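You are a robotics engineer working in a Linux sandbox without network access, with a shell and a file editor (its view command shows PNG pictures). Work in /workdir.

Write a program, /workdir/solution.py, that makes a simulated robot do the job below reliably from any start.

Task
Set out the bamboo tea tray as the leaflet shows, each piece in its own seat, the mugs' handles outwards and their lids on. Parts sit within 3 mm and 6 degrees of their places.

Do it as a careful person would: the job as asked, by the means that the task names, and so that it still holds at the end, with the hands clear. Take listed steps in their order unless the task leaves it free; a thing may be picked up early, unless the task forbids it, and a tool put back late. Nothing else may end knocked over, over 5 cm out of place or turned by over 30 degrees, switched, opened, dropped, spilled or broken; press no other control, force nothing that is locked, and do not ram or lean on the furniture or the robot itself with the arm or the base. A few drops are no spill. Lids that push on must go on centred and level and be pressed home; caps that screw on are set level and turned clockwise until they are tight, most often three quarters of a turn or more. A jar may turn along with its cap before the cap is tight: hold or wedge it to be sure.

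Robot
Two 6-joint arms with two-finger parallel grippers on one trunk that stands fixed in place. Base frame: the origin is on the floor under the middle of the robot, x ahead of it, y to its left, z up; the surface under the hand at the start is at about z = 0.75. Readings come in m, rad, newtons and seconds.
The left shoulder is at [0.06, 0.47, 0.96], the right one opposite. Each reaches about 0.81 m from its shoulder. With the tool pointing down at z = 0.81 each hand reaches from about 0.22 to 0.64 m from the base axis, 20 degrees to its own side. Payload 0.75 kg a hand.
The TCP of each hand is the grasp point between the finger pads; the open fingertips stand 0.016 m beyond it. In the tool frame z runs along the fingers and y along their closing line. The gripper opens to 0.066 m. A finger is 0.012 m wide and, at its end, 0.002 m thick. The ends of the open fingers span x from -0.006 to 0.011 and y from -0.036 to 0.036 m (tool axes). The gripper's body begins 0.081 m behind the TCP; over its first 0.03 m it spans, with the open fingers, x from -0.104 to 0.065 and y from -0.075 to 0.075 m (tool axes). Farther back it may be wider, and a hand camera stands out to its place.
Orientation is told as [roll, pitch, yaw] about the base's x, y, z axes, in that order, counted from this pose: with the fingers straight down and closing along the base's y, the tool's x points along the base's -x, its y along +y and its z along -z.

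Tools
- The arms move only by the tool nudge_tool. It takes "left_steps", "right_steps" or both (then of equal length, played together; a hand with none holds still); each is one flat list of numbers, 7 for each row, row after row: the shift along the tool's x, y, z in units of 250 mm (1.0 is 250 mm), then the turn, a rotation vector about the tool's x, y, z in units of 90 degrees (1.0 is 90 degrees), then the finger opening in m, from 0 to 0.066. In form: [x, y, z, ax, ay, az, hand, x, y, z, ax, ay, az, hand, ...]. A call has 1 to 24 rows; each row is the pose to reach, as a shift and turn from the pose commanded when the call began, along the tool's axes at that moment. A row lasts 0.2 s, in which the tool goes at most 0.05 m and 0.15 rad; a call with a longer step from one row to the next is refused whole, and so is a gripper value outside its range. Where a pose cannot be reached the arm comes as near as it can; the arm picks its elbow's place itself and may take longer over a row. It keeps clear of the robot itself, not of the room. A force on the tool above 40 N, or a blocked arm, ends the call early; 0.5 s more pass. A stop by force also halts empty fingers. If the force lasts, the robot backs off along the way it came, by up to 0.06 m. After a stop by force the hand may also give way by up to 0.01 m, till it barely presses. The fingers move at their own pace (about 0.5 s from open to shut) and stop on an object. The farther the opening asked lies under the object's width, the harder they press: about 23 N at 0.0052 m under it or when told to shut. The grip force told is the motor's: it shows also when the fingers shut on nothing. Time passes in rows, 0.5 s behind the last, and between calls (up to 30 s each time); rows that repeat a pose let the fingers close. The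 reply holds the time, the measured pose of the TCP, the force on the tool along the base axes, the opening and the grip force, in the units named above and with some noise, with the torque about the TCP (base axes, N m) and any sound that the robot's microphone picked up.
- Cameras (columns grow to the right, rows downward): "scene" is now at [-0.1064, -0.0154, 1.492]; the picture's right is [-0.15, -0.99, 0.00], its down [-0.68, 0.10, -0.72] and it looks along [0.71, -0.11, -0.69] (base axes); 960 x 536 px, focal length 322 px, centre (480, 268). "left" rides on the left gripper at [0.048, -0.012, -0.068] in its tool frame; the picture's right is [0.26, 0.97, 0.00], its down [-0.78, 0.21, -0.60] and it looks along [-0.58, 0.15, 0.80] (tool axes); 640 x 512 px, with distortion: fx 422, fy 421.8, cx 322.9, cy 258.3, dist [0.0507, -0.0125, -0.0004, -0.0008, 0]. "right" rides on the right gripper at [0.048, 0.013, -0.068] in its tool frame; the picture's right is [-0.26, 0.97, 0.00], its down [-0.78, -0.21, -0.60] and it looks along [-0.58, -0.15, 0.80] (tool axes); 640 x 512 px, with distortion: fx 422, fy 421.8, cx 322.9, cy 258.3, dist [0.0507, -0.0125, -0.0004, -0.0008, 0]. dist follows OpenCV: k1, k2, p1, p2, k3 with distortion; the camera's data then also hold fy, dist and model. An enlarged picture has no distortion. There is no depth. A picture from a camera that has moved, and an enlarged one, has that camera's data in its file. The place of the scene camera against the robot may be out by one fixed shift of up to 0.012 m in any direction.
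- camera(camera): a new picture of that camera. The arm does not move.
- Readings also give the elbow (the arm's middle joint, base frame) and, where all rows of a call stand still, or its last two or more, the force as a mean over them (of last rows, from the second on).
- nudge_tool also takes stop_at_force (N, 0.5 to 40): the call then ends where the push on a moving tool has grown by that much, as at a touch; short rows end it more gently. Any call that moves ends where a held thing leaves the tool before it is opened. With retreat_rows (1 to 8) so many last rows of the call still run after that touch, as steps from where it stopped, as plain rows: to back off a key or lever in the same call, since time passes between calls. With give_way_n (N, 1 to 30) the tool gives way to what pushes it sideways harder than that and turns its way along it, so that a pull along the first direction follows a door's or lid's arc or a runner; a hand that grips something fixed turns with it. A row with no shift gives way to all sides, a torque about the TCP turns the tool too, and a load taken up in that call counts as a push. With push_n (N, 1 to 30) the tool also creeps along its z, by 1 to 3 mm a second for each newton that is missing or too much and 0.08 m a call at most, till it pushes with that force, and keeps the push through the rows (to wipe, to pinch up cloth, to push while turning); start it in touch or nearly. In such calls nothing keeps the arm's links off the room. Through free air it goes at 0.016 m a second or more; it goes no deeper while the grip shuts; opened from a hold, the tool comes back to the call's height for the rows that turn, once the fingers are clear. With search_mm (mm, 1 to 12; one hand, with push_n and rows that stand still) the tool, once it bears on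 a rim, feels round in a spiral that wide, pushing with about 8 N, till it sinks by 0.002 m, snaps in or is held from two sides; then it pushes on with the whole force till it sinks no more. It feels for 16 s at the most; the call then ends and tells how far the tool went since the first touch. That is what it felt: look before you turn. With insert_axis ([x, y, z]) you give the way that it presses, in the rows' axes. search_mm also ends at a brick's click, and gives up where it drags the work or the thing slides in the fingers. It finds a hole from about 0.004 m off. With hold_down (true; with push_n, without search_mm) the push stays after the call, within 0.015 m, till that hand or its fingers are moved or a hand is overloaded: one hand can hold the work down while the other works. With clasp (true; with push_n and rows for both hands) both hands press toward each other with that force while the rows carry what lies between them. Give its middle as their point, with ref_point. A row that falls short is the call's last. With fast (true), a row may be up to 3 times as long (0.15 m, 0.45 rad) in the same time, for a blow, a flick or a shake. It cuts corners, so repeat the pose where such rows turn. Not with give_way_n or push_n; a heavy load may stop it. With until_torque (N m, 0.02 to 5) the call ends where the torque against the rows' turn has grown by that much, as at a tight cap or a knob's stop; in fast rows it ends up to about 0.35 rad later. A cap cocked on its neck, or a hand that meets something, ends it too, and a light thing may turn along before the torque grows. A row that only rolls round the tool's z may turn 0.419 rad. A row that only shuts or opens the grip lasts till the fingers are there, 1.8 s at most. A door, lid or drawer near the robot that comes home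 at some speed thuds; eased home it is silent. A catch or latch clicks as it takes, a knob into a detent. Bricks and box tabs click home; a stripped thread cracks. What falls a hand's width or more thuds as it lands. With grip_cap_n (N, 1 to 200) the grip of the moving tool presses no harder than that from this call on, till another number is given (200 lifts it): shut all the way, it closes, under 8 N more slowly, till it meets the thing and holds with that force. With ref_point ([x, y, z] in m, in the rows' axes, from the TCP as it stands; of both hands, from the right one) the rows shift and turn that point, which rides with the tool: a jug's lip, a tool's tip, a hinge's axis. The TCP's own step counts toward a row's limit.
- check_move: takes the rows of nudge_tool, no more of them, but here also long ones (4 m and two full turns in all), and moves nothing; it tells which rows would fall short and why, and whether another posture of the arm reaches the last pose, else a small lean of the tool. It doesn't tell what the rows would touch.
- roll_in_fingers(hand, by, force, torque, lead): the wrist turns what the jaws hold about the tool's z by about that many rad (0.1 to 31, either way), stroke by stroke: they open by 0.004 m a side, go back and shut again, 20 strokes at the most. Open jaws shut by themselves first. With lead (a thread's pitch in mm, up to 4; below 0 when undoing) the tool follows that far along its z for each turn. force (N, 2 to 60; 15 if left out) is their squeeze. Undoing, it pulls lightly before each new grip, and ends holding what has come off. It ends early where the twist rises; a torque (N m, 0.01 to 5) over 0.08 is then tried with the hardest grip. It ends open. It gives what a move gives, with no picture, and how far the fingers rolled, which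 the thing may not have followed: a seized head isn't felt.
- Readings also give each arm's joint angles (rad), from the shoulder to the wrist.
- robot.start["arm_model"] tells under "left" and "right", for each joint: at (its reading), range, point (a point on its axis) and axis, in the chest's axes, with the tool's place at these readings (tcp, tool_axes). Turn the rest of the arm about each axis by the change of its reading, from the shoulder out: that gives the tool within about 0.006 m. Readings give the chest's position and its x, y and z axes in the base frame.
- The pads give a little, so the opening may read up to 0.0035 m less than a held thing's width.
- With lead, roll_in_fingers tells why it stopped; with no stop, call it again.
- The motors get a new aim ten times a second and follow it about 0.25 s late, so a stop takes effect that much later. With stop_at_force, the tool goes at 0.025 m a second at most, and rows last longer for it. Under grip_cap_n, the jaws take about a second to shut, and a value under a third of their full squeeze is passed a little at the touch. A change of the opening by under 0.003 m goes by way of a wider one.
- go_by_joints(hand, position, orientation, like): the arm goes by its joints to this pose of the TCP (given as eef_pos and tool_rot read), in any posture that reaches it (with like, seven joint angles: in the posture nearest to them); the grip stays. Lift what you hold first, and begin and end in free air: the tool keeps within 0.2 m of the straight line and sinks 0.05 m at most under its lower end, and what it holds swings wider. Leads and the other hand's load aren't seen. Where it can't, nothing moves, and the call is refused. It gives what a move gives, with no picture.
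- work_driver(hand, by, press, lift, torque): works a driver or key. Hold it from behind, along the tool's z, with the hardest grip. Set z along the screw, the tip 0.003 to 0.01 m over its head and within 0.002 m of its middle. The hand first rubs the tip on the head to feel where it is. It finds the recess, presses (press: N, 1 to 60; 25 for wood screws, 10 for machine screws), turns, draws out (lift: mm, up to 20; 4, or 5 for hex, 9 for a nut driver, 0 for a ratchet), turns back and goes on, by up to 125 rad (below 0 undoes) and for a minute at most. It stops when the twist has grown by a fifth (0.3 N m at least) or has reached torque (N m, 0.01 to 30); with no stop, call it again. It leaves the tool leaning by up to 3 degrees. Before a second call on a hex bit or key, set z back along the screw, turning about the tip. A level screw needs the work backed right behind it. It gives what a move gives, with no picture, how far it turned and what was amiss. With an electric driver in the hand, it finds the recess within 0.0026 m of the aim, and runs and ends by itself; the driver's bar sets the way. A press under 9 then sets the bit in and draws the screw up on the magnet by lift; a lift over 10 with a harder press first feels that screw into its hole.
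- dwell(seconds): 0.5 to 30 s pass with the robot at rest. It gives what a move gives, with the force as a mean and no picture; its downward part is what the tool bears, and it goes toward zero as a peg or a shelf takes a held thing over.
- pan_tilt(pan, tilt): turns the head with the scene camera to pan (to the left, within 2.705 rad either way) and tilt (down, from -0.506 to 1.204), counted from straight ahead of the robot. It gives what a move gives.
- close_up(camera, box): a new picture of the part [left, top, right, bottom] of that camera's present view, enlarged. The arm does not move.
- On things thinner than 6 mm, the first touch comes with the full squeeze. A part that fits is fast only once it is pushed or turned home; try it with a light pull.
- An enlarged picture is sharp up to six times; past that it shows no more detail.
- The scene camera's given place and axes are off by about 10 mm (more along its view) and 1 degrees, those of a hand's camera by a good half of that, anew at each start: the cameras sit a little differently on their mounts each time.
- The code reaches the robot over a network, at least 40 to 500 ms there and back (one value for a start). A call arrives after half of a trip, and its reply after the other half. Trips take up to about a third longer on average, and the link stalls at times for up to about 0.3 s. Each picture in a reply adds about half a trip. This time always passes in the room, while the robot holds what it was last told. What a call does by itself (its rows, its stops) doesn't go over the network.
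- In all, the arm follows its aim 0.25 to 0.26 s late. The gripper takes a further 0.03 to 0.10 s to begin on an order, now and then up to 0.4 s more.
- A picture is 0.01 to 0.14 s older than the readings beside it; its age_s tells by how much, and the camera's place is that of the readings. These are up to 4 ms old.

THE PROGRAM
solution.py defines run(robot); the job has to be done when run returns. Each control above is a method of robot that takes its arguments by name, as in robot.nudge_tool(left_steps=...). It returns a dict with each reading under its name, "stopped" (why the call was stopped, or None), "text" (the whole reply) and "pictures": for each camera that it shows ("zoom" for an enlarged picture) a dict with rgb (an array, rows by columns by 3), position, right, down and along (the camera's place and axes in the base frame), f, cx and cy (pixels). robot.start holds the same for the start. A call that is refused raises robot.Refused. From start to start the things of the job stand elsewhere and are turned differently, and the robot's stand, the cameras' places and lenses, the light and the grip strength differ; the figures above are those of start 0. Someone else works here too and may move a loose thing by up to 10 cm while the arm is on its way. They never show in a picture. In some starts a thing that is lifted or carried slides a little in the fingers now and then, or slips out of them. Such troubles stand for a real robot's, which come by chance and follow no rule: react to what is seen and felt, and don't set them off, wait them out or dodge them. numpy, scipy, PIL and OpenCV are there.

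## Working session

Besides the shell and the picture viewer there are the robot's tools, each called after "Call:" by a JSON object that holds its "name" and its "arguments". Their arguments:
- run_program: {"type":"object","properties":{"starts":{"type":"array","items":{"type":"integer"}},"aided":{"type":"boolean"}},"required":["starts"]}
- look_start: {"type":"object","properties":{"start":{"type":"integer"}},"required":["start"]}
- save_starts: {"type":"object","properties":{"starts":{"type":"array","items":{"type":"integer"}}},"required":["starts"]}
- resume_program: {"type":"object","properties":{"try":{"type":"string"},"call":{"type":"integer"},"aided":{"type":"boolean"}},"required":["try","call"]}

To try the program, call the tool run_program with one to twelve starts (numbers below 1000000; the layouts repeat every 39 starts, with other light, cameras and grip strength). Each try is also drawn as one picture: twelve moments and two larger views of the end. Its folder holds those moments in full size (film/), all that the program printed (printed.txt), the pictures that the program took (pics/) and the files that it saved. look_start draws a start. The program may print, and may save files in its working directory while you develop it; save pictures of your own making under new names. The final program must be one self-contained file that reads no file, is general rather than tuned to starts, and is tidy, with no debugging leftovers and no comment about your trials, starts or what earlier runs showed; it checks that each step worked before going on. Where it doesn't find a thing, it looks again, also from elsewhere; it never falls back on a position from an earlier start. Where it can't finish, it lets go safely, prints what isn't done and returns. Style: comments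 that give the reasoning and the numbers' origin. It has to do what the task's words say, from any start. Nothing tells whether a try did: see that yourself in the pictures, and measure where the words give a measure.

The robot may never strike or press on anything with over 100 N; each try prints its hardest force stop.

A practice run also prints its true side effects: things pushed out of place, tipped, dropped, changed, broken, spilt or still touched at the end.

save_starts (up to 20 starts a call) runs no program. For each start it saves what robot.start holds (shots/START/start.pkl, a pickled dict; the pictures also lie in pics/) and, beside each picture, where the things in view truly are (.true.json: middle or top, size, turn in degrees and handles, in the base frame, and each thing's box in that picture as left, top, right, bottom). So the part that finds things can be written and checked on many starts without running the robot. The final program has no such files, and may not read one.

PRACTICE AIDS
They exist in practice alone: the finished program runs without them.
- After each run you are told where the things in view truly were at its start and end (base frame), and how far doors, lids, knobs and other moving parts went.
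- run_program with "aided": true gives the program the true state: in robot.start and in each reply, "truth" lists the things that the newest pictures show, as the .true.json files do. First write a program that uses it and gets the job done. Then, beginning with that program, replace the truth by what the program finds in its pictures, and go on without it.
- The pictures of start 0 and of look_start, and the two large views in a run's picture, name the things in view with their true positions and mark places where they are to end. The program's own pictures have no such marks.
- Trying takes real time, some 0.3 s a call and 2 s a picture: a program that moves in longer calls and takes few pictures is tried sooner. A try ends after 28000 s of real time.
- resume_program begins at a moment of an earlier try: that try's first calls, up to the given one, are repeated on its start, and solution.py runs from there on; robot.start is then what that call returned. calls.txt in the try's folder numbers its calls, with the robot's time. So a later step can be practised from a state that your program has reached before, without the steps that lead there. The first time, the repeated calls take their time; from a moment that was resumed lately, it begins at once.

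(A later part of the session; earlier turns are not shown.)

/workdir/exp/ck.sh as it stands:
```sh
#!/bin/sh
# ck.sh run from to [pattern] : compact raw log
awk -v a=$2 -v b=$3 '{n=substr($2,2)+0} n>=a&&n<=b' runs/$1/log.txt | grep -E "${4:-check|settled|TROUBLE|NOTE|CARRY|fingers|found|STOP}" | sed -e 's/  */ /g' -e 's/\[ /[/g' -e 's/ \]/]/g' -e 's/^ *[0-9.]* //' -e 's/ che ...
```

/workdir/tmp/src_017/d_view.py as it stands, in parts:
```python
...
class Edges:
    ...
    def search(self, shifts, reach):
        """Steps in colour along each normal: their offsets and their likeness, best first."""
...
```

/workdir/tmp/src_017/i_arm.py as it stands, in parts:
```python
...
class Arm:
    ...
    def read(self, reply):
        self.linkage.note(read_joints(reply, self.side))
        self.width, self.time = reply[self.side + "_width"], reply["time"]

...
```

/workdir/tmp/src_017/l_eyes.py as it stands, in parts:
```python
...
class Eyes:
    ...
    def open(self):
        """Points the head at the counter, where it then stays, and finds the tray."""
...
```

```bash
cd /workdir && W=170 exp/ck.sh 017_start7 890 956 "check|TROUBLE|NOTE|CARRY|fingers|found|STOP|SURVEY|move|refind|plan"
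```

```text
c890 move l pace 10.0 miss [0.4 -0.6 3.2] dq [-0.1 -6.8 2.9 0.1 -1.7 -1.2] F [9.7 -10.5 -1.] w 14.7
c893 T 0.83 s[-0.6 -0.4 -0.5 -1.6 -1.2 0.4] e[3.2 -5.8 0.2] tilt 1/0
c893 plan cpu 0.0 NO ROUTE ['spoon']
c894 move l pace 10.0 miss [0.5 -0.4 0.7] dq [0.8 1.4 -5. -1.7 1.8 3.5] F [-2.6 3. -1.2] w 14.7
c897 move l pace 30.0 miss [-1.5 0.6 0.6] dq [7.4 -4.9 1.1 -2.7 2.3 4.] F [2.4 -1.2 0.9] w 14.7
c899 move r pace 10.0 miss [0.3 -0. -0.4] dq [-1.5 3.4 -2.4 2. 3.1 -0.4] F [-2.5 -0.1 -2.5] w 66.1
c901 move r pace 30.0 miss [-0.2 -0.4 -0.8] dq [-0.4 1.6 1.7 -1.7 0.9 -3.5] F [1.4 0.2 2.] w 66.1
c906 SURVEY missing ['spoon'] cpu 9
c906 NOTE hunt ['spoon']
c907 move l pace 30.0 miss [-0.9 -0.2 -0.2] dq [-0.7 -1.2 2.7 -0.5 0.6 1.5] F [6.1 -2.3 1.2] w 66.1
c908 found spoon 0.76 [692.2 325. 760.3] tilt 6 e[7.2 -8. 0.3] tilt 6/8
c908 plan cpu 0.8 NO ROUTE ['spoon']
c908 NOTE clearing mug cpu 2.7
c908 CARRY mug [651.7 238.4 800.7] tilt 0 seat [0. 0. 0.] left cost 0.7 w5 pad[-27.6 -14.1 73.2] lean 20>20 relay [473.7 404.3 758.2] cpu 263
c910 move l pace 30.0 miss [-0.1 -0.1 -0.4] dq [-0.2 0.3 1. -0.2 -0.9 -0.5] F [8.2 -2.4 1.4] w 14.4
c912 refind mug True cpu 0.4
c913 move l pace 10.0 miss [0.6 -0.2 -0.4] dq [-0.1 2. -2.4 0.3 -0.8 2.1] F [0.7 0.6 0.2] w 14.4
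c914 T 0.90 e[5.6 -7.6 -0.3] tilt 0/0
c915 move l pace 10.0 miss [0.6 -0.5 -0.3] dq [0.1 2.3 -2.8 -1.9 -1. 2.2] F [6.1 -1.3 -0.7] w 14.4
c916 move l pace 3.8 miss [0.7 -0.8 0.8] dq [-0.5 2. -6. -0.8 2.6 -3.6] F [1.7 -0.5 0.1] w 14.4
c917 fingers l asked 0.0 read 5.7
c918 move l pace 5.0 miss [-0.2 -0.1 1.7] dq [-1.2 -5.5 4.5 2.5 -2.7 -0.1] F [1.9 -1. -3.4] w 5.1
c919 STOPPED stopped in row 8 (left hand): the held thing left the tool; the commanded pose is now the measured one
c919 TROUBLE in move stopped in row 8 (left hand): the held thing left the tool; the commanded pose is now the measured one
c920 fingers l asked 10.1 read 9.8
c921 move l pace 10.0 miss [-2.8 1.4 -6.9] dq [1.7 7.1 9.2 -0.2 1.5 7.8] F [1.3 -0.7 -0.5] w 9.8
c923 move l pace 30.0 miss [1.1 3.4 -2.3] dq [13.3 15.4 -1.6 4.3 5.8 16.7] F [-0.1 0.8 0.6] w 9.8
c927 found mug 0.87 [627. 230.1 799.8] tilt 37 e[4. 3.1 1.8] tilt 37/37
c928 SURVEY missing [] cpu 6
c928 plan cpu 0.7 NO ROUTE ['spoon']
c928 NOTE clearing None cpu 0.8
c932 SURVEY missing [] cpu 3
c932 NOTE hunt []
c933 move l pace 30.0 miss [-0.4 -0.1 0.2] dq [-0.2 -4.6 7.6 -0.4 -5.1 -3.4] F [1.6 -1. 0.7] w 66.0
c934 refind spoon True cpu 0.4
c934 plan cpu 0.7 NO ROUTE ['spoon']
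c934 NOTE clearing None cpu 0.7
c935 move l pace 10.0 miss [0.7 -0.9 1.2] dq [-1.6 -0.3 -2.7 2. -1.3 -1.1] F [-5. 3.6 -2.5] w 66.0
c936 move l pace 30.0 miss [-1.1 0. -0.6] dq [1.6 -8.7 7.4 -0.8 -5.7 3.7] F [2.8 -0.1 0.9] w 66.0
c941 SURVEY missing [] cpu 3
c941 NOTE hunt []
c943 move l pace 30.0 miss [-1.3 -3.8 1.3] dq [-8. -5.8 6.9 3.3 -2.8 -6.] F [0.8 -0.1 -1.6] w 66.0
c944 NOTE handle turned 37.7 True
c944 refind spoon True cpu 0.3
c944 plan cpu 0.8 NO ROUTE ['spoon']
c944 NOTE clearing None cpu 0.8
c945 move l pace 10.0 miss [0.7 -1.1 0.7] dq [-2.3 -0.4 -0.8 2.4 -2.8 -2.1] F [-7.5 1.6 -2.8] w 66.0
c947 move l pace 30.0 miss [0.4 0.8 -0.3] dq [5.7 0.7 0.5 -1.3 -2.1 10.8] F [0.2 0.5 -2.1] w 66.0
c952 SURVEY missing [] cpu 3
c952 NOTE hunt []
c953 move l pace 30.0 miss [-1.2 -1.2 -2.9] dq [-2.9 3.8 3.2 1.1 -3.3 -5.9] F [-3.3 0.6 -0.1] w 66.0
c954 refind spoon True cpu 0.3
c954 plan cpu 1.1 
c954 CARRY mug [658.4 450. 794.8] tilt 4 seat [-62. -96. 8.] left cost 3.2 w5 pad[18.3 -25. 73.2] lean 34>30 seat drop 0 cpu 288
c956 move l pace 30.0 miss [0.2 -2.7 0.4] dq [-5.4 0.9 -4. 2.2 2.2 -1.8] F [-10.2 -1.7 -1.8] w 14.7
```

```bash
cd /workdir && grep -h -B400 "left the tool" runs/01[0-7]*/log.txt >/dev/null; for f in runs/0*/log.txt; do awk -v f=$f '/CARRY/{c=$4" "$5; g=$0} /STOPPED.*left the tool|left the (left|right) hand/ && !/TROUBLE in move stopped/{print f, $2, c}' $f; done; echo; grep -h CARRY runs/01[4-7]*/log.txt | awk '{print $4}' | sort | uniq -c | tr '\n' ' '; echo; W=170 exp/ck.sh 017_start7 990 1116 "check|TROUBLE|NOTE|CARRY|fingers|found|STOP|SURVEY|refind|TEXT" | grep -v "hunt\|clearing"
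```

```text
runs/016_start2/log.txt c1067 mug [553.3
runs/017_start7/log.txt c919 mug [651.7

     59 coffee      54 divider      35 green      41 infuser      35 lid      82 milk      89 mug      53 organiser      29 red      72 spoon      55 sugar      41 yellow 
c993 T 0.77 s[0.1 -0. 0.2 0.4 -0.6 0.3] e[0.7 -6.3 -0.2] tilt 0/0
c993 CARRY mug [627.1 221.4 800.7] tilt 37 seat [-62. 96. 8.] left cost 3.5 w6 pad[20.6 23. 77.6] lean 21>50 seat drop 0 cpu 296
c996 NOTE glance False ['spoon'] cpu 0.4
c996 TROUBLE in pick something has been moved
c1006 SURVEY missing ['spoon'] cpu 13
c1006 CARRY mug [613.5 228.4 788.3] tilt 42 seat [-62. 96. 8.] left cost 4.4 w6 pad[-19.1 -24.3 77.6] lean 30>50 seat drop 0 cpu 309
c1010 refind mug False cpu 9.3
c1010 TROUBLE in pick the mug is not where it was
c1016 found mug 0.71 [645.7 -469.2 803.9] tilt 72 e[204.7 -367.2 2.9] tilt 72/0
c1016 found spoon 0.57 [605.8 323.6 798.4] tilt 129 e[-79.2 -9.4 38.4] tilt 129/8
c1017 SURVEY missing [] cpu 18
c1020 found mug 0.64 [637.2 263.2 793.1] tilt 102 e[3.2 -6.8 7.1] tilt 102/84
c1021 SURVEY missing ['spoon'] cpu 23
c1023 refind mug True cpu 6.8
c1025 found mug 0.71 [643.5 272.3 783.7] tilt 107 e[9.5 2.3 -2.3] tilt 107/84
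c1062 CARRY mug [645.9 269.3 776.4] tilt 99 seat [-62. 96. 8.] left cost 9.0 w63 pad[-8.5 8.5 38.1] lean 49>50 seat drop 0 cpu 487
c1065 refind mug True cpu 0.6
c1065 NOTE rethink in pick 
c1065 CARRY mug [639.6 266.6 782.7] tilt 102 seat [-62. 96. 8.] left cost 9.1 w63 pad[-8.7 8.7 37.6] lean 42>60 seat drop 0 cpu 490
c1070 NOTE handle turned 20.6 True
c1070 refind mug True cpu 9.0
c1070 NOTE rethink in pick 
c1070 CARRY mug [644.4 266.2 787.] tilt 107 seat [-62. 96. 8.] left cost 10.9 w63 pad[-3.1 11.5 38.1] lean 53>50 seat drop 0 cpu 501
c1075 refind mug True cpu 1.7
c1077 T 0.76 e[6.2 -6. 0.1] tilt 101/84
c1083 fingers l asked 0.0 read 62.5
c1092 NOTE refind_held mug False
c1092 NOTE refind_held mug False
c1092 NOTE refind_held mug True
c1092 T 0.82 h[-2.3 96.9 -4.6 -9.7 1.7 35.1] s[95.4 19.8 -1. -5.8 41.5 71.] e[-2.7 -6.5 -8.] tilt 97/179
c1092 NOTE rethink in put_down 
c1092 NOTE new leg left cost 7.4 w62 pad[-0.9 -0.4 28.] lean 50>60 HAND right cost 0.0 w6 pad[0.4 30.9 73.2] lean 66>40 seat drop 0
c1098 NOTE refind_held mug False
c1098 NOTE refind_held mug False
c1098 F 0.22 h[-0. -0. -0. 0. 0. -0.] e[-6.1 -3.2 -5.6] tilt 98/131
c1098 TROUBLE in pass_over the mug is not in the left hand as thought
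c1106 NOTE refind_held mug False
c1106 NOTE refind_held mug False
c1106 F 0.24 h[-0. -0. -0. 0. 0. -0.] e[-5.4 -3. -4.9] tilt 98/131
c1106 NOTE set_down mug
c1109 fingers l asked 71.0 read 65.9
c1110 TEXT heard: crash
c1115 found spoon 0.70 [690.1 324.9 761.3] tilt 10 e[5.1 -8.1 1.3] tilt 10/8
c1115 found mug 0.63 [629.2 -483.7 820.4] tilt 73 e[188.2 -381.7 19.4] tilt 73/0
c1116 SURVEY missing [] cpu 18
```

```bash
cd /workdir && cat exp/ov.py | head -30; ls runs/017_start7/pics | awk -F_ '$1>=905 && $1<=1112' | tr '\n' ' '; sed -n 915,922p runs/017_start7/calls.txt | cut -c1-250
```

```text
# ov.py run k crop tag tag ... : overlays of the estimate on the program's pictures -> tmp/a.png   (tag = call number)
exec(open('/workdir/exp/dev.py').read(),globals()); src('a_geom','c_mesh','c_things','d_view','e_kin','f_belief','g_search','h_scene','i_arm')
def looks(run):
    out={}
    with open('/workdir/runs/%s/looks.pkl'%run,'rb') as f:
        while True:
            try: d=pickle.load(f)
            except Exception: return out
            out[int(d['tag'].split('_')[0])]=d
def picfile(run,n):
    calls=[int(l.split()[0]) for l in open('/workdir/runs/%s/calls.txt'%run) if l.split()[-1] in ('camera','close_up')]
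    g=sorted([f for f in glob.glob('/workdir/runs/%s/pics/*.png'%run) if '/000_' not in f],key=lambda f:int(os.path.basename(f).split('_')[0]))
    assert len(g)==len(calls),(len(g),len(calls)); return g[calls.index(n)]
class Cam:
    def __init__(s,p): s.pose=p
def scene_of(run,d):
    v=View(load(picfile(run,int(d['tag'].split('_')[0]))),Cam(d['cam']))
    B=[]
    for n,k,p in d['things']:
        if k: b=Body(KINDS[n].mesh,p); B.append((n,b))
    F=[Body(finger_mesh(round(max(w,0),4)),p) for s,p,w,pl in d['arms']]
    V=[Body(HANDS[s],p,True) for s,p,w,pl in d['arms']]+[Body(finger_root_mesh(round(w,3)),p,True) for s,p,w,pl in d['arms']]
    return v,B,F,V
if __name__=='__main__':
    run,k,crop=sys.argv[1],float(sys.argv[2]),sys.argv[3]; L=looks(run); ims=[]
    for t in sys.argv[4:]:
        raw=t.endswith('r'); d=L[int(t.rstrip('r'))]; v,B,F,V=scene_of(run,d); bs=[b for n,b in B]
        im=draw(v,[] if raw else bs+F,bs+F+V,k,spacing=4)
        if crop!='0':
            w,h=map(int,crop.split('x')); c=v.size/2
1001_left.json 1001_left.png 1006_zoom.json 1006_zoom.png 1007_zoom.json 1007_zoom.png 1008_zoom.json 1008_zoom.png 1009_scene.json 1009_scene.png 1011_left.json 1011_left.png 1014_zoom.json 1014_zoom.png 1015_left.json 1015_left.png 1017_left.json 1017_left.png 1029_left.json 1029_left.png 1030_zoom.json 1030_zoom.png 1031_zoom.json 1031_zoom.png 1033_left.json 1033_left.png 1034_zoom.json 1034_zoom.png 1035_zoom.json 1035_zoom.png 1041_left.json 1041_left.png 1042_zoom.json 1042_zoom.png 1044_left.json 1044_left.png 1045_zoom.json 1045_zoom.png 1048_left.json 1048_left.png 1049_zoom.json 1049_zoom.png 1050_zoom.json 1050_zoom.png 1052_zoom.json 1052_zoom.png 1053_zoom.json 1053_zoom.png 1061_zoom.json 1061_zoom.png 1062_zoom.json 1062_zoom.png 1063_zoom.json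 1063_zoom.png 1064_scene.json 1064_scene.png 1067_zoom.json 1067_zoom.png 1068_left.json 1068_left.png 1072_zoom.json 1072_zoom.png 1073_zoom.json 1073_zoom.png 1074_zoom.json 1074_zoom.png 1075_scene.json 1075_scene.png 1076_zoom.json 1076_zoom.png 1077_zoom.json 1077_zoom.png 1078_zoom.json 1078_zoom.png 1079_scene.json 1079_scene.png 1081_left.json 1081_left.png 1083_left.json 1083_left.png 1086_left.json 1086_left.png 1088_left.json 1088_left.png 1090_left.json 1090_left.png 1095_right.json 1095_right.png 1097_right.json 1097_right.png 1100_right.json 1100_right.png 1105_left.json 1105_left.png 1107_left.json 1107_left.png 1109_left.json 1109_left.png 1112_left.json 1112_left.png 914_left.json 914_left.png 915_zoom.json 915_zoom.png 916_zoom.json 916_zoom.png 918_left.json 918_left.png 919_zoom.json 919_zoom.png 920_zoom.json 920_zoom.png 926_left.json 926_left.png 927_zoom.json 927_zoom.png 930_left.json 930_left.png 931_zoom.json 931_zoom.png 937_left.json 937_left.png 938_zoom.json 938_zoom.png 940_left.json 940_left.png 941_zoom.json 941_zoom.png 943_left.json 943_left.png 944_zoom.json 944_zoom.png 947_left.json 947_left.png 948_zoom.json 948_zoom.png 949_zoom.json 949_zoom.png 960_zoom.json 960_zoom.png 961_zoom.json 961_zoom.png 962_zoom.json 962_zoom.png 963_scene.json 963_scene.png 965_left.json 965_left.png 968_zoom.json 968_zoom.png 969_left.json 969_left.png 971_left.json 971_left.png 982_zoom.json 982_zoom.png 983_zoom.json 983_zoom.png 984_zoom.json 984_zoom.png 985_scene.json 985_scene.png 986_zoom.json 986_zoom.png 987_zoom.json 987_zoom.png 988_zoom.json 988_zoom.png 989_scene.json 989_scene.png 991_left.json 991_left.png 995_zoom.json 995_zoom.png 996_zoom.json 996_zoom.png 997_zoom.json 997_zoom.png 998_scene.json 998_scene.png 915 1657.3 s nudge_tool
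916 1659.8 s nudge_tool
917 1661.1 s nudge_tool
918 1663.6 s nudge_tool
919 1665.8 s nudge_tool
920 1668.0 s nudge_tool
921 1670.0 s nudge_tool
922 1673.6 s nudge_tool
```

```bash
cd /workdir && grep -E "  see" runs/017_start7/log.txt | awk '{n=substr($2,2)+0} (n>=908&&n<=945)||(n>=993&&n<=1030)||(n>=1075&&n<=1106){printf "%s ", $4}'; echo; python3 exp/ov.py 017_start7 1 0 908 914 944 1010 1077 1091
```

```text
908_left 912_left 914_left 925_zoom 926_zoom 927_zoom 925_zoom 926_zoom 927_zoom 929_zoom 930_zoom 931_zoom 929_zoom 930_zoom 931_zoom 934_left 938_zoom 939_zoom 940_zoom 938_zoom 939_zoom 940_zoom 944_left 993_zoom 1003_zoom 1004_zoom 1005_zoom 1003_zoom 1004_zoom 1005_zoom 1010_left 1014_zoom 1015_zoom 1016_zoom 1014_zoom 1015_zoom 1016_zoom 1018_zoom 1019_zoom 1020_zoom 1018_zoom 1019_zoom 1020_zoom 1023_left 1025_left 1028_left 1030_left 1075_left 1077_left 1090_left 1091_rightzoom 1092_zoom 1097_left 1098_zoom 1105_left 1106_zoom 
```

View /workdir/tmp/a.png

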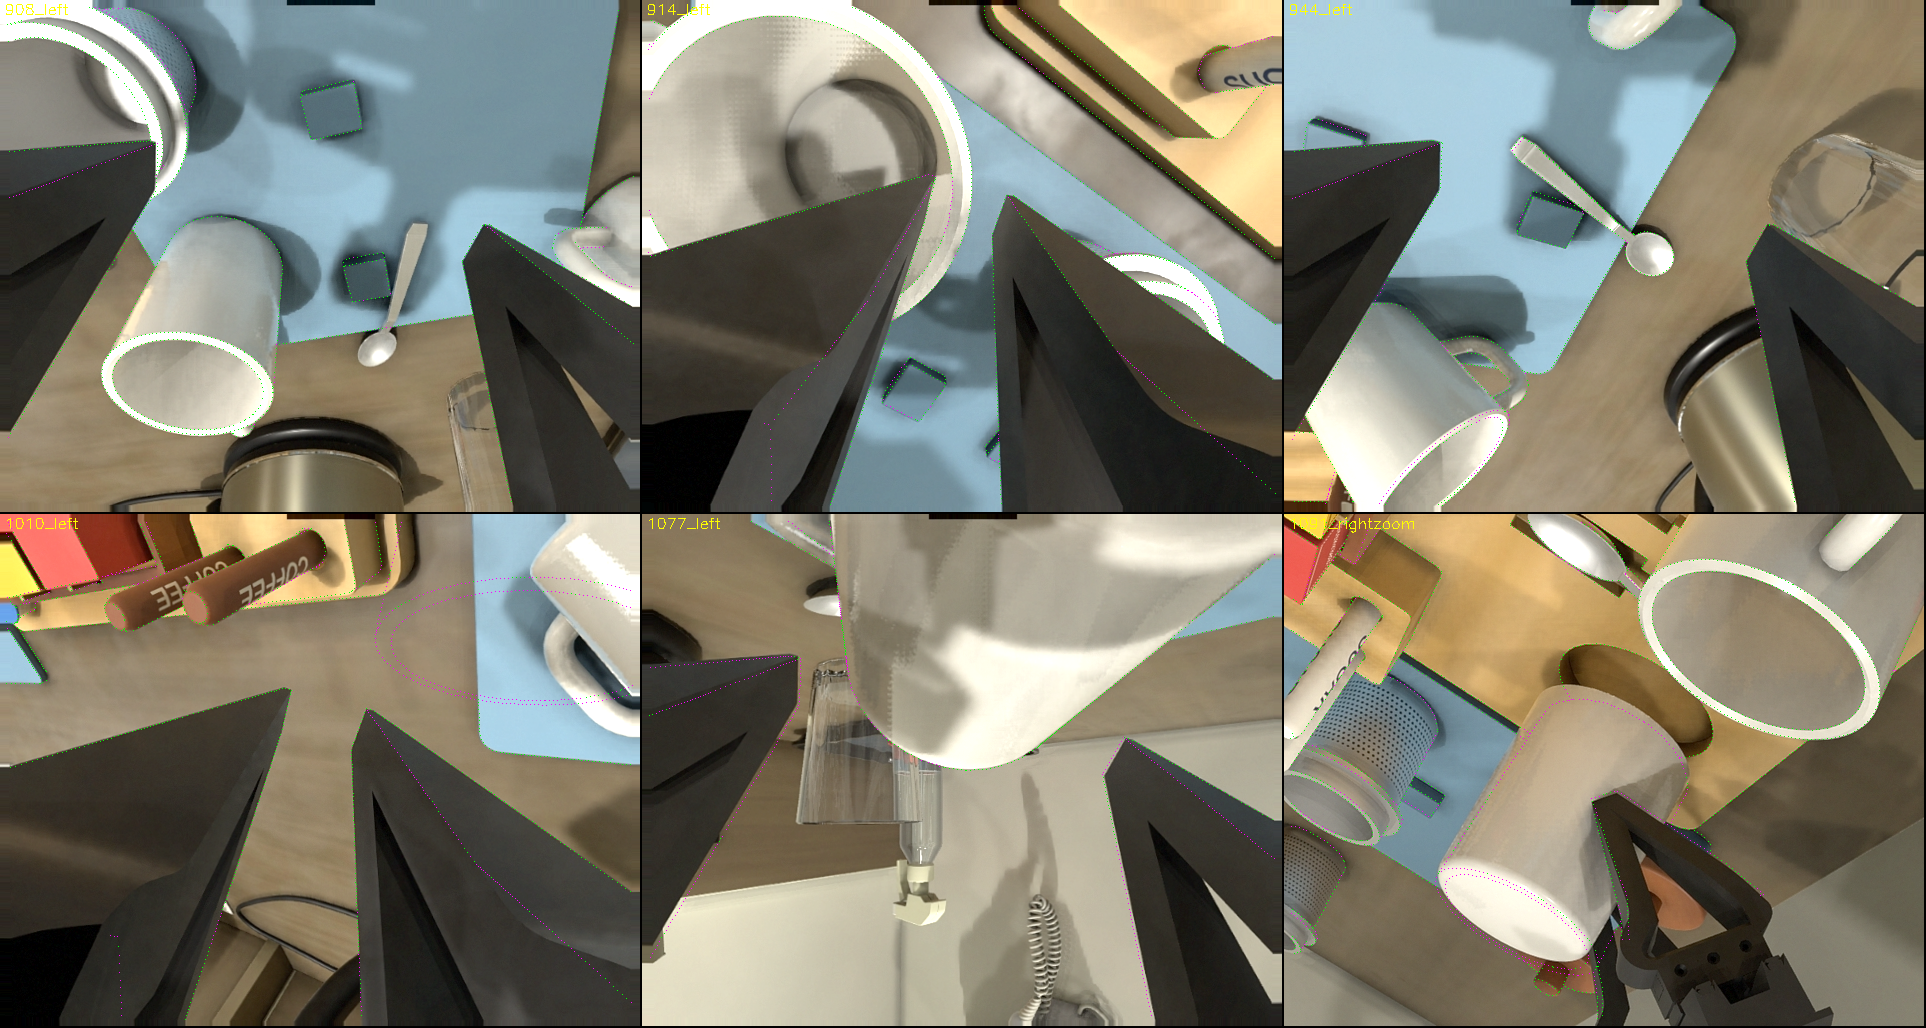

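```bash
cd /workdir && cat > tmp/mugs.py <<'EOF'
import glob,re,sys
for f in sorted(glob.glob('/workdir/runs/01[4-9]_*/log.txt')+glob.glob('/workdir/runs/02*/log.txt')):
    L=open(f).read().split('\n'); 
    for i,l in enumerate(L):
        if 'CARRY '+sys.argv[1] in l:
            out=[];ws=[];h=None;st=''
            for m in L[i+1:i+400]:
                if 'CARRY' in m: break
                if 'fingers' in m and 'asked 0.0' in m: ws.append(m.split()[-1])
                elif ws and 'fingers' in m: break
                elif ws and ' move ' in m and ('move '+re.search(r'(left|right) cost',l).group(1)[0]) in m: ws.append(m.split()[-1])
                if ws and 'inhand' in m and h is None: h=re.search(r'inhand \[(.*?)\]',m).group(1)
                if 'left the' in m: st='LOST'; break
            if ws:
                g=re.search(r'(left|right) cost \S+ w(\d+) pad\[(.*?)\] lean (\S+)',l)
                print(f.split('/')[-2][:3],f.split('/')[-2][9:].ljust(2),g.group(1)[0],'w'+g.group(2),g.group(3).split()[-1],g.group(4).ljust(6),' '.join(ws[:3]+ws[-1:]),'|',' '.join((h or '').split()),st)
EOF
python3 tmp/mugs.py mug
```

```text
014 13 l w4 79.3 20>20  4.7 4.7 4.7 4.7 | 3.8 -1.3 -0.5 2.8 0.6 -0.1 
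014 13 r w4 73.2 0>0    5.1 5.0 5.0 5.0 | 1.3 0. 1.2 -0.7 -0.5 -0.3 
014 13 l w10 47.4 40>40  0.2 0.2 |  
014 13 l w10 69.7 40>40  0.0 0.0 |  
014 9  l w4 73.2 0>0    3.6 3.6 3.6 3.6 | -1.1 0. 0.4 0.9 0.4 0.1 
014 9  r w4 73.2 0>0    4.7 4.8 4.8 4.8 | 1.5 -0.2 1.6 -0.5 -0.2 -0.8 
014 9  l w4 73.2 8>10   5.0 4.9 4.9 4.9 | -1.2 5.6 -5.3 -1.1 1.1 -1. 
015 0  l w5 73.2 30>30  5.4 5.3 5.4 5.4 | -3.1 2.5 -2.5 -0.4 -0.5 -0.1 
015 0  l w5 73.2 13>20  4.3 4.3 4.3 4.3 | -2.1 -0.1 0.9 1.1 -0.3 -0.9 
015 11 l w5 73.2 24>30  5.3 5.2 5.2 5.2 | 2.1 0.5 0.8 0.7 0.3 0.7 
015 11 l w6 73.2 30>40  7.1 6.4 6.3 6.3 | 2.1 0.8 1.2 0.2 0.2 2. 
015 11 l w5 73.2 0>0    3.5 3.5 3.5 3.5 | -1.3 0. 1.1 1.6 0.1 1.4 
015 14 l w6 77.6 49>50  6.2 5.0 5.0 5.3 | 0.2 3. 0.4 1.4 -0.1 -0.5 
015 14 r w5 73.2 0>0    3.7 3.7 3.7 3.7 | -0.6 0.1 0.1 -0.7 0.1 1.4 
015 18 l w5 73.2 20>20  4.9 4.8 4.8 4.8 | -3.2 -0.5 0.3 0.9 -1. -0.7 
015 18 l w5 73.2 0>0    4.5 4.5 4.5 4.5 | -1.5 0.2 0.1 -0.2 -0.8 0. 
015 5  l w5 73.2 30>30  4.9 4.9 4.9 4.9 | 0.6 -0. 1.8 0.7 0.2 -0.3 
015 5  l w5 73.2 30>30  4.9 4.9 4.9 4.9 | -1.8 -0.1 -3.2 -0.5 0.3 -0.6 
015 9  l w5 73.2 30>30  5.3 5.2 5.1 5.1 | 2.6 0.7 -0.2 -0.3 0. 1.5 
015 9  l w5 73.2 18>20  5.3 4.7 4.6 4.6 | -2.3 5.1 1.1 1.2 0. 3.1 
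016 0  l w5 73.2 30>30  5.7 5.7 5.9 5.9 | -1.8 0.5 -0.3 0.5 -0.3 0.3 
016 0  l w5 73.2 5>10   3.8 3.8 4.0 4.0 | -0.7 0.3 -0.6 -0.3 0.3 -0.7 
016 1  l w5 73.2 0>0    4.7 4.8 4.8 4.8 | -1.4 -0. -0.4 -0.9 -0.6 -0.2 
016 1  r w5 73.2 0>0    4.8 4.7 4.7 4.7 | 1.5 -0. -0.7 0.2 0.4 0.2 
016 1  l w6 73.2 30>40  5.5 5.5 5.4 5.4 | 1.6 0.2 2.5 -1.4 -0.5 -0.6 
016 1  l w5 73.2 0>0    4.9 4.8 4.8 4.8 | -1.7 0.2 1.7 0.1 -0.9 -0. 
016 14 l w6 77.6 49>50  6.5 6.6 6.4 6.2 | -1.5 1.1 0.5 -0.1 -0.5 1.1 
016 14 l w63 36. 51>40  56.7 56.7 |  
016 14 l w63 36. 48>20  60.7 60.7 60.7 60.7 | 0.9 1.2 0.2 2.4 1.1 0.2 
016 14 l w63 33.9 43>60  62.5 59.9 59.9 59.9 | -4.3 -0.9 3.8 -2.4 -2.7 -1.9 
016 14 l w61 34.9 34>60  5.5 5.5 |  
016 18 l w5 73.2 20>20  5.1 5.3 5.3 5.3 | -3.3 -0.3 1.1 0.9 -1.1 -0.3 
016 18 l w5 73.2 0>0    4.5 4.4 4.5 4.4 | -1.2 0.1 1.6 0.5 -0.8 -0.5 
016 2  l w5 73.2 10>10  5.2 5.1 5.2 5.2 | 1.7 0.2 -1.1 0.4 0.5 -0.3 
016 2  r w5 73.2 0>0    3.6 3.6 3.6 3.6 | 1.2 -0. 1.6 -0. -0.2 -0.1 
016 2  l w5 73.2 21>20  4.9 4.9 4.9 |  LOST
016 2  l w6 77.6 41>50  5.4 4.6 4.8 4.8 | 1.8 8.9 -0.1 -2.9 1.6 -2.7 
016 4  l w6 77.6 50>50  6.8 6.4 6.5 6.5 | -0.2 1.4 1.2 0.9 0.4 1. 
016 4  l w5 73.2 9>0    3.5 3.3 3.3 3.3 | -0.5 -0.1 0.7 0.5 0.6 -0.5 
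016 5  l w5 73.2 20>20  4.3 4.3 4.3 4.3 | -0.5 -0.1 1.2 0.5 0.4 -0.9 
016 5  l w6 73.2 30>30  5.3 5.3 5.3 5.2 | 1.5 -1.8 -2.8 2.6 1.3 -2. 
017 12 l w5 73.2 0>0    4.4 4.4 4.4 4.4 | -0.7 -0.1 0.9 -0.3 -0.4 -0.4 
017 12 l w5 73.2 0>0    4.3 4.3 4.3 4.3 | 1.6 -0.9 1.7 -0.7 -0.1 0.1 
017 15 l w6 73.2 40>40  6.3 6.1 6.1 6.1 | -0.2 0.6 2.3 0.8 -0.4 -0.4 
017 15 l w5 73.2 0>0    4.8 4.8 3.9 3.9 | -1.2 -0.6 9. 5.3 -0.7 -1.5 
017 16 l w5 73.2 10>10  4.9 4.9 4.9 4.9 | -2. 0.1 -0.4 0.5 -1. 2.6 
017 16 l w5 73.2 12>20  4.9 4.8 4.7 4.6 | -1.6 -0.1 1.4 0.6 -0.7 -0. 
017 19 l w5 73.2 10>10  4.9 4.8 4.8 4.8 | -2.2 0. 0.3 -0.6 -0.6 -0.7 
017 19 r w5 73.2 10>10  3.9 3.9 3.9 3.8 | -0.7 0.1 0.7 0.2 -0.2 0.8 
017 19 l w5 73.2 0>0    4.6 4.0 4.3 4.3 | -1.5 0. -0. -0.1 -0.3 0.7 
017 2  l w5 73.2 0>0    4.9 4.8 4.8 4.9 | 1.4 0.3 -0.4 -0.6 0.3 -0.8 
017 2  r w5 73.2 0>0    3.7 3.7 3.7 3.7 | 1.2 -0.2 1.8 -0.5 -0.2 0.5 
017 2  l w5 73.2 20>20  5.0 5.0 4.3 4.3 | 0.5 -0.3 0. -1. -0.4 -0.1 
017 3  l w5 73.2 10>10  4.4 4.5 4.5 4.6 | -2.7 -0.1 0.3 -0.4 -1.1 -1.3 
017 3  r w5 73.2 10>10  4.8 4.7 4.7 4.7 | -2. 0.5 -0. -0.2 -0.7 -0.7 
017 3  l w5 73.2 20>20  4.6 4.6 4.6 4.6 | 2.3 -1. -2.7 -3. -0. 0. 
017 6  l w5 73.2 0>0    4.5 4.5 4.7 4.5 | 1.4 0.1 -0.4 0.4 0.6 -1.1 
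017 6  l w5 73.2 0>0    4.6 4.7 4.7 4.7 | 1.1 0.1 -0.9 0.4 0.5 -0.1 
017 7  l w5 73.2 20>20  5.7 5.1 5.1 |  LOST
017 7  l w5 73.2 34>30  5.6 5.5 5.5 5.5 | -1. -0. 1.5 0.3 -0.1 -2.5 
017 7  l w63 38.1 53>50  62.5 61.0 61.0 61.0 | -2.3 96.9 -4.6 -9.7 1.7 35.1 
017 7  r w6 77.6 51>50  5.4 5.4 5.4 5.4 | -2.2 -3.9 2.8 4.9 -2.2 0.6 
```

```bash
cd /workdir && cat src/g_search.py && sed -n '/^class Fit/,$p' src/d_view.py
```

```text
# --------------------------------------------------------------------------
# Finding things whose place is not known.  Colour tells where to try, outlines
# of the ways a thing can lie are slid over these spots, and the best are fitted.
# --------------------------------------------------------------------------

# Each paint's two hue numbers and their scatter, measured inside fitted outlines.
# The first three are the backdrop, by which a camera's colour cast is judged.
HUES = {COUNTER: (0.26, 0.06, 0.06, 0.025), BAMBOO: (0.49, 0.11, 0.08, 0.03),
        FELT: (-0.28, 0.06, 0.05, 0.025), WOOD: (0.60, -0.035, 0.2, 0.04),
        CHINA: (0.02, 0.03, 0.10, 0.025), FOIL: (-0.66, 0.03, 0.12, 0.04),
        RED: (0.74, -0.32, 0.18, 0.08), YELLOW: (0.92, 0.35, 0.15, 0.07),
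        GREEN: (-0.05, 0.46, 0.12, 0.10)}
# Leans in degrees, each with the number of directions to try it in: upright,
# then lying or propped on a mat's edge, then propped on anything.
LEANS = ([(0, 1)], [(0, 1), (16, 6)], [(32, 9), (50, 12)])


@functools.cache
def stances(kind, stage):
    """The orientations to try for a thing at a stage of the search."""
    if kind.is_board:
        return [turn(a * Z) for a in np.arange(-30, 31, 3) * DEG]
    step = min(13 * MM / kind.mesh.radius, 20 * DEG) * (1.5 if stage == 2 else 1.0)
    yaws = np.linspace(0, 2 * np.pi, 2 * round(np.pi / step), endpoint=False)
    found = {}
    for rest, (lean, count) in itertools.product(kind.rests[:1 if stage == 0 else 9], LEANS[stage]):
        for way, yaw in itertools.product(np.arange(count) * 2 * np.pi / count, yaws):
            rot = turn(lean * DEG * (turn(way * Z) @ X)) @ turn(yaw * Z) @ upright_turn(rest)
            if kind.spins == 0 or kind.twins:
                key = 4 * rot[:, 2]
            elif kind.name in ("spoon", "organiser"):  # a long thing's roll hardly shows
                key = np.concatenate([rest, 7 * rot[:, kind.spins - 1]])
            else:
                key = 4 * np.concatenate([np.outer(axis, axis).ravel() for axis in rot.T])
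            found.setdefault(tuple(np.round(key, 0) + 0.0), rot)
    return list(found.values())


def silhouette(view, bodies):
    """The pixels that some bodies cover."""
    mask = np.zeros(view.size[::-1], np.uint8)
    for body in bodies:
        points, triangles = apply(body.pose, body.mesh.points), body.mesh.triangles
        corners = np.round(view.pixels(points).clip(-9e3, 9e3)).astype(np.int32)[triangles]
        shown = (view.local(points)[triangles, 2].min(axis=1) > 0.003) & np.all(
            (corners.max(axis=1) >= 0) & (corners.min(axis=1) < view.size), axis=1)
        for triangle in corners[shown]:
            cv2.fillConvexPoly(mask, triangle, 1)
    return mask


def widened(mask, pixels):
    return cv2.dilate(mask, np.ones((2 * pixels + 1,) * 2, np.uint8))


class Search:
    """One picture, made ready for looking for things in it."""

    WAYS = 8  # directions of edges

    def __init__(self, view, scene):
        self.view, self.scene = view, scene
        light, hue = brightness_and_hue(log_colour(cv2.GaussianBlur(view.soft, (0, 0), 0.5)))
        grid = np.moveaxis(np.indices(view.size // 4), 0, -1).swapaxes(0, 1) * 4 + 1.5
        foot, top = (view.on_level(grid, TABLE_Z + z) for z in (0, 70 * MM))
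        area = scene.on_counter(foot) | scene.on_counter(top) & (foot[..., 0] > top[..., 0] - 0.1)
        area &= view.rays(grid) @ view.pose[2, :3] < 0
        self.free = cv2.resize(area.astype(np.uint8), view.size, interpolation=cv2.INTER_NEAREST) > 0
        self.cover([body for body in scene.bodies() if body not in scene.boards])
        self.explained = np.zeros(self.free.shape, np.uint8)
        for board in scene.boards:
            if board.known:
                u, v = np.round(Edges(view, board, [], 2.0, 3000).pixels).astype(int).T
                self.explained[v, u] = 1
        self.explained = widened(self.explained, 2)
        hue = (hue - self.colour_cast(hue[self.free][::7])).astype(np.float32)
        near = np.array([1 / (1 + ((hue[..., 0] - a) / wide) ** 2 / 3
                              + ((hue[..., 1] - b) / narrow) ** 2 / 3) ** 4
                         for a, b, wide, narrow in HUES.values()])
        self.paints = dict(zip(HUES, (near / (near.sum(axis=0) + 0.005)).astype(np.float16)))
        layers = np.dstack([light, 1.6 * hue]).astype(np.float32)
        dx, dy = (cv2.Sobel(layers, cv2.CV_32F, k, 1 - k) / 4 for k in (1, 0))
        steps = np.array([np.sum((float(np.cos(a)) * dx + float(np.sin(a)) * dy) ** 2, axis=-1)
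                          for a in np.arange(self.WAYS) * np.pi / self.WAYS])
        strongest = steps.max(axis=0) + 1e-9
        self.steps = (255 * (steps / strongest) ** 4 * strongest / (strongest + 0.07 ** 2)).astype(np.uint8)

    @staticmethod
    def colour_cast(hues):
        """The least shift that brings the most pixels onto the backdrop's hues."""
        counts = np.histogram2d(*hues.T, bins=(200, 100), range=((-1, 1), (-0.5, 0.5)))[0]
        counts = np.sqrt(cv2.GaussianBlur(counts, (0, 0), 1.5, sigmaY=3) / max(len(hues), 1))
        i, j = np.mgrid[-22:23, -12:13]
        score = sum(counts[i + round(100 * a) + 100, j + round(100 * b) + 50]
                    for a, b, _, _ in list(HUES.values())[:3]) * np.exp(-(i ** 2 + j ** 2) / 900)
        return (np.array([i.flat[score.argmax()], j.flat[score.argmax()]]) + 0.5) / 100

    def cover(self, bodies):
        self.free &= widened(silhouette(self.view, bodies), 1) == 0

    def paint_of(self, colours):
        return sum(self.paints[colour].astype(np.float32) for colour in colours) * self.free

    def painted(self, kind, pose):
        """How much more of a thing's colour there is inside its outline than just outside."""
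        inside = silhouette(self.view, [Body(kind.mesh, pose)])
        around = (widened(inside, 5) > widened(inside, 2)) & self.free
        paint, shown = self.paint_of(kind.colours), (inside > 0) & self.free
        return (paint[shown].sum() / max(shown.sum(), 0.3 * inside.sum(), 1)
                - paint[around].sum() / max(around.sum(), 1))

    def spots(self, kind, most):
        """Pixels about which there is much of a thing's colour, each with its promise."""
        view = self.view
        scale = view.focal / np.linalg.norm(view.on_level(view.centre, TABLE_Z + kind.mesh.middle[2])
                                            - view.pose[:3, 3])
        shrink = max(1.0, scale * kind.girth / 6)
        reach = scale * kind.mesh.radius / shrink
        for colour in kind.colours:
            paint = cv2.resize(self.paint_of([colour]), None, fx=1 / shrink, fy=1 / shrink,
                               interpolation=cv2.INTER_AREA)
            # Colour that goes on far beyond the thing's size belongs to something larger.
            paint = (cv2.GaussianBlur(paint, (0, 0), 0.25 * scale * kind.girth / shrink)
                     - (not kind.is_board) * cv2.GaussianBlur(paint, (0, 0), reach))
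            for _ in range(most):
                _, top, _, at = cv2.minMaxLoc(paint)
                if top < 0.13:
                    break
                cv2.circle(paint, at, round(reach), 0, -1)
                pixel = np.minimum((np.array(at) + 0.5) * shrink, view.size - 1)
                whole = view.inside(pixel, 0.7 * reach * shrink)
                yield top * (1.0 if whole else 0.5) * (1.0 if colour == kind.colours[0] else 0.6), pixel

    def resting(self, kind, rot, pixel):
        """The pose in which a thing lies on what is under it, with its middle at a pixel."""
        middle = rot @ kind.mesh.middle
        height = TABLE_Z + middle[2] - (kind.skin @ rot[2]).min()
        height -= self.scene.gap(kind, pose_of(rot, self.view.on_level(pixel, height) - middle))
        return pose_of(rot, self.view.on_level(pixel, height) - middle)

    def guesses(self, kind, spot, stage):
        """The best few poses about a spot, by how their outlines and colour suit the picture."""
        view = self.view
        level = self.resting(kind, np.eye(3), spot)
        radius = view.focal * kind.mesh.radius / view.local(apply(level, kind.mesh.middle))[2]
        pitch, half = max(radius / 22, 1.0), 56  # a window about the spot, one cell per pitch
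        width = 2 * half + 1
        warp = np.column_stack([pitch * np.eye(2), spot - half * pitch])

        def window(image):
            cut = cv2.warpAffine(image, warp, (width, width),
                                 flags=cv2.INTER_NEAREST | cv2.WARP_INVERSE_MAP)
            return cv2.GaussianBlur(cut.astype(np.float32), (0, 0), 0.8)

        def cells(points):
            return (np.round((view.pixels(points) - spot) / pitch).clip(-35, 35).astype(int)
                    + half) @ [1, width]

        steps = np.ravel([window(widened(step, round(pitch / 2))) for step in self.steps]) / 255
        paint = window(self.paint_of(kind.colours)).ravel()
        shifts = np.array([(u, v) for u in range(-20, 21) for v in range(-20, 21)
                           if u * u + v * v < 400 and (u + v) % 2 == 0])
        moves, inner, scored = shifts @ [1, width], kind.skin[::len(kind.skin) // 30], []
        for rot in stances(kind, stage):
            middle = rot @ kind.mesh.middle
            height = level[2, 3] + middle[2] - (kind.skin @ rot[2]).min()
            pose = pose_of(rot, view.on_level(spot, height) - middle)
            points, normals = outline_points(view, Body(kind.mesh, pose), 2.0, 70)
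            if len(points) > 10:
                ways = np.round(np.arctan2(normals[:, 1], normals[:, 0]) * self.WAYS / np.pi)
                edge = cells(points) + ways.astype(int) % self.WAYS * width ** 2
                score = (steps[edge[:, None] + moves].mean(axis=0)
                         + 0.5 * paint[cells(apply(pose, inner))[:, None] + moves].mean(axis=0))
                scored.append((score.max(), rot, spot + pitch * shifts[score.argmax()]))
        scored.sort(key=lambda entry: -entry[0])
        chosen = [(rot, pixel) for _, rot, pixel in scored if rot[2, 2] > 0.9][:1]
        for _, rot, pixel in scored:
            if len(chosen) < 2 + 2 * stage and all(kind.apart(rot, r) > 25 * DEG for r, _ in chosen):
                chosen.append((rot, pixel))
        return [self.resting(kind, rot, pixel) for rot, pixel in chosen]

    def tried(self, kind, pose, prior):
        """A fit, with a merit that also asks for the right colour and for room to lie there."""
        link = np.linalg.solve(twist_map(pose), self.view.camera.sway())
        if not self.scene.tray.known:  # till then the camera's own place is in doubt too
            prior = prior + link @ self.scene.belief.cov @ link.T
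        fit = Fit(self.view, kind.mesh, pose, prior, self.scene.bodies())
        fit.view, fit.merit = self.view, 0.0
        if fit.support > 0.3 and self.scene.has_room(kind, fit.pose):
            u, v = np.round(fit.pixels).clip(0, self.view.size - 1).astype(int).T
            fresh = 1 - np.average(self.explained[v, u], weights=fit.confirmed)
            whole = self.view.inside(self.view.pixels(apply(fit.pose, kind.skin))).mean()
            fit.parts = (fit.support, self.painted(kind, fit.pose), fit.count / fit.total, fresh, whole)
            fit.merit = fit.support * np.prod(np.clip(
                [self.painted(kind, fit.pose) / kind.plain, 0.55 + fit.count / fit.total,
                 1.4 * fresh, 0.1 + whole + 0.4 * kind.is_board], 0, 1))
        return fit

    def best(self, kind, spot, stage):
        """The fit about a spot that explains the most of the picture's edges."""
        prior = spreads(7 * DEG, 3 * MM, kind.mesh.middle)
        if kind.is_board:
            prior = spreads([0.005, 0.005, 0.04], [8 * MM, 8 * MM, 2 * MM])
        elif stage == 0:
            prior = spreads(np.array([1.5, 1.5, 7]) * DEG, np.array([3, 3, 1.5]) * MM, kind.mesh.middle)
        fits = [self.tried(kind, pose, prior) for pose in self.guesses(kind, spot, stage)]
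        best = max(fits, key=Fit.evidence, default=None)
        if best and best.merit > 0.45:
            fits += [self.tried(kind, best.pose @ twin, prior) for twin in kind.twins]
        return max(fits, key=Fit.evidence, default=None)
class Fit:
    """A body's pose fitted to one view, starting from a guess with a covariance in its own axes.

    support: the share of its visible edges that the picture confirms, with the right colours.
    presence: the same, or in any colours less the 0.12 that these gain by chance, if that is more.
    info, pull: curvature and slope of the picture's likelihood at the fitted pose.
    """

    FEWEST = 14  # edge points; fewer say nothing about a body

    def __init__(self, view, mesh, pose, prior, others):
        self.pose, self.support, self.presence = pose, 0.0, 0.0
        self.offset, self.info = np.zeros(6), np.zeros((6, 6))
        stiffness = np.linalg.inv(prior)
        doubt = prior
        for attempt in range(5):
            edges = Edges(view, Body(mesh, self.pose), others)
            self.count, self.total = len(edges), edges.total
            if self.count < self.FEWEST:
                self.support = 0.0
                return
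            own = twist_map(self.pose)
            slopes = edges.gradients(edges.normals) @ own
            step = np.zeros(6)
            if attempt == 0:
                step, doubt = self.slide(edges, own, prior)
            step = self.settle(edges, slopes, step, doubt, stiffness)
            self.offset += step
            self.pose = self.pose @ small_pose(step)
            moved = np.abs(slopes @ step).max()
            if moved < 1.5:
                break
            doubt = prior * min(1.0, (0.3 * moved) ** 2 / np.sum(slopes @ prior * slopes, axis=1).mean())
        self.pull = stiffness @ self.offset
        self.presence = max(self.support, edges.outlined(slopes @ step).mean() - 0.12)

    def score(self):
        """Confirmed edge points less a charge for all, so that hiding some gains nothing."""
        return (self.presence - 0.3) * self.count / max(self.total, 1)

    def evidence(self):
        """How much of the picture a found thing explains; most things stand upright."""
        return (self.merit - 0.35) * self.count / max(self.total / 500, 1) * (1.3 if self.pose[2, 2] > 0.85 else 1.0)

    @staticmethod
    def slide(edges, own, prior):
        """Where the guess is vague, first finds the shift of the whole outline."""
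        across = np.array([edges.gradients(np.tile(way, (len(edges), 1))).mean(axis=0)
                           for way in np.eye(2)]) @ own
        spread = across @ prior @ across.T
        if np.diag(spread).max() < 2.5 ** 2:
            return np.zeros(6), prior
        shift, pitch = edges.best_shift(spread)
        gain = prior @ across.T @ np.linalg.inv(spread + pitch ** 2 * np.eye(2))
        return gain @ shift, prior - gain @ across @ prior

    def settle(self, edges, slopes, step, doubt, stiffness):
        """Pairs points with steps in colour, ever more narrowly, and solves for the pose."""
        own = twist_map(self.pose)
        shifts = np.column_stack([edges.gradients(np.tile(way, (len(edges), 1))) @ own @ step
                                  for way in np.eye(2)])
        spread = np.sqrt(np.sum(slopes @ doubt * slopes, axis=1))
        edges.search(shifts, int(min(2.5 * np.percentile(spread + 0.8 * edges.tolerance, 85), 24)))
        # Errors of model and blur run alike along an edge: some 60 points count, to half a pixel.
        worth = min(1.0, 60 / len(edges)) / (0.5 * edges.tolerance) ** 2
        for narrowing in 0.65 ** np.arange(8):
            width = np.hypot(narrowing * spread, 0.7 * edges.tolerance)
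            offsets, trust = edges.matches(slopes @ step, width)
            weighted = slopes.T * trust * worth * (0.7 * edges.tolerance / width)
            self.info = weighted @ slopes
            step = np.linalg.solve(self.info + stiffness, weighted @ offsets - stiffness @ self.offset)
        self.confirmed, self.pixels = edges.confirmed(slopes @ step), edges.pixels + shifts
        self.support = self.confirmed.mean()
        return step
```

```bash
cd /workdir && grep -E "  see" runs/017_start7/log.txt | awk '{n=substr($2,2)+0} (n>=1020&&n<=1077)' | grep -o "see [0-9a-z_]*\|mug:[0-9.!]*" | tr '\n' ' '; echo; W=170 exp/ck.sh 017_start7 1106 1112 "move|fingers"; python3 exp/ov.py 017_start7 1 0 1019 1023 1025 1028 1065 1070
```

```text
see 1018_zoom mug:0.89 see 1019_zoom see 1020_zoom mug:0.89 mug:0.72 see 1018_zoom mug:0.89 see 1019_zoom see 1020_zoom mug:0.89 mug:0.71 see 1023_left mug:0.67 see 1025_left mug:0.59 see 1028_left mug:0.95 see 1030_left mug:0.15! see 1032_left see 1037_right see 1039_right see 1042_right see 1046_left mug:0.57 see 1048_left see 1050_left see 1053_left mug:0.84 see 1055_left mug:0.80 see 1060_right see 1062_right see 1065_left mug:0.85 see 1070_left mug:0.82 see 1075_left mug:0.95 see 1077_left mug:0.76 
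c1107 move l pace 30.0 miss [2.1 0.8 -0.5] dq [4. 3.6 -4.8 1.4 0.5 -2.] F [1. 0.2 -3.2] w 61.0
c1108 move l pace 5.0 miss [2.8 -1. -0.6] dq [-1.1 3.9 -8.4 -1.1 -3.5 3.6] F [-2. 0.1 -2.1] w 61.0
c1109 fingers l asked 71.0 read 65.9
c1111 move l pace 30.0 miss [-2.1 -0.7 1.3] dq [-3.5 -6.9 -0.2 0.8 5.2 -1.8] F [0.6 -0.5 -4.3] w 65.9
```

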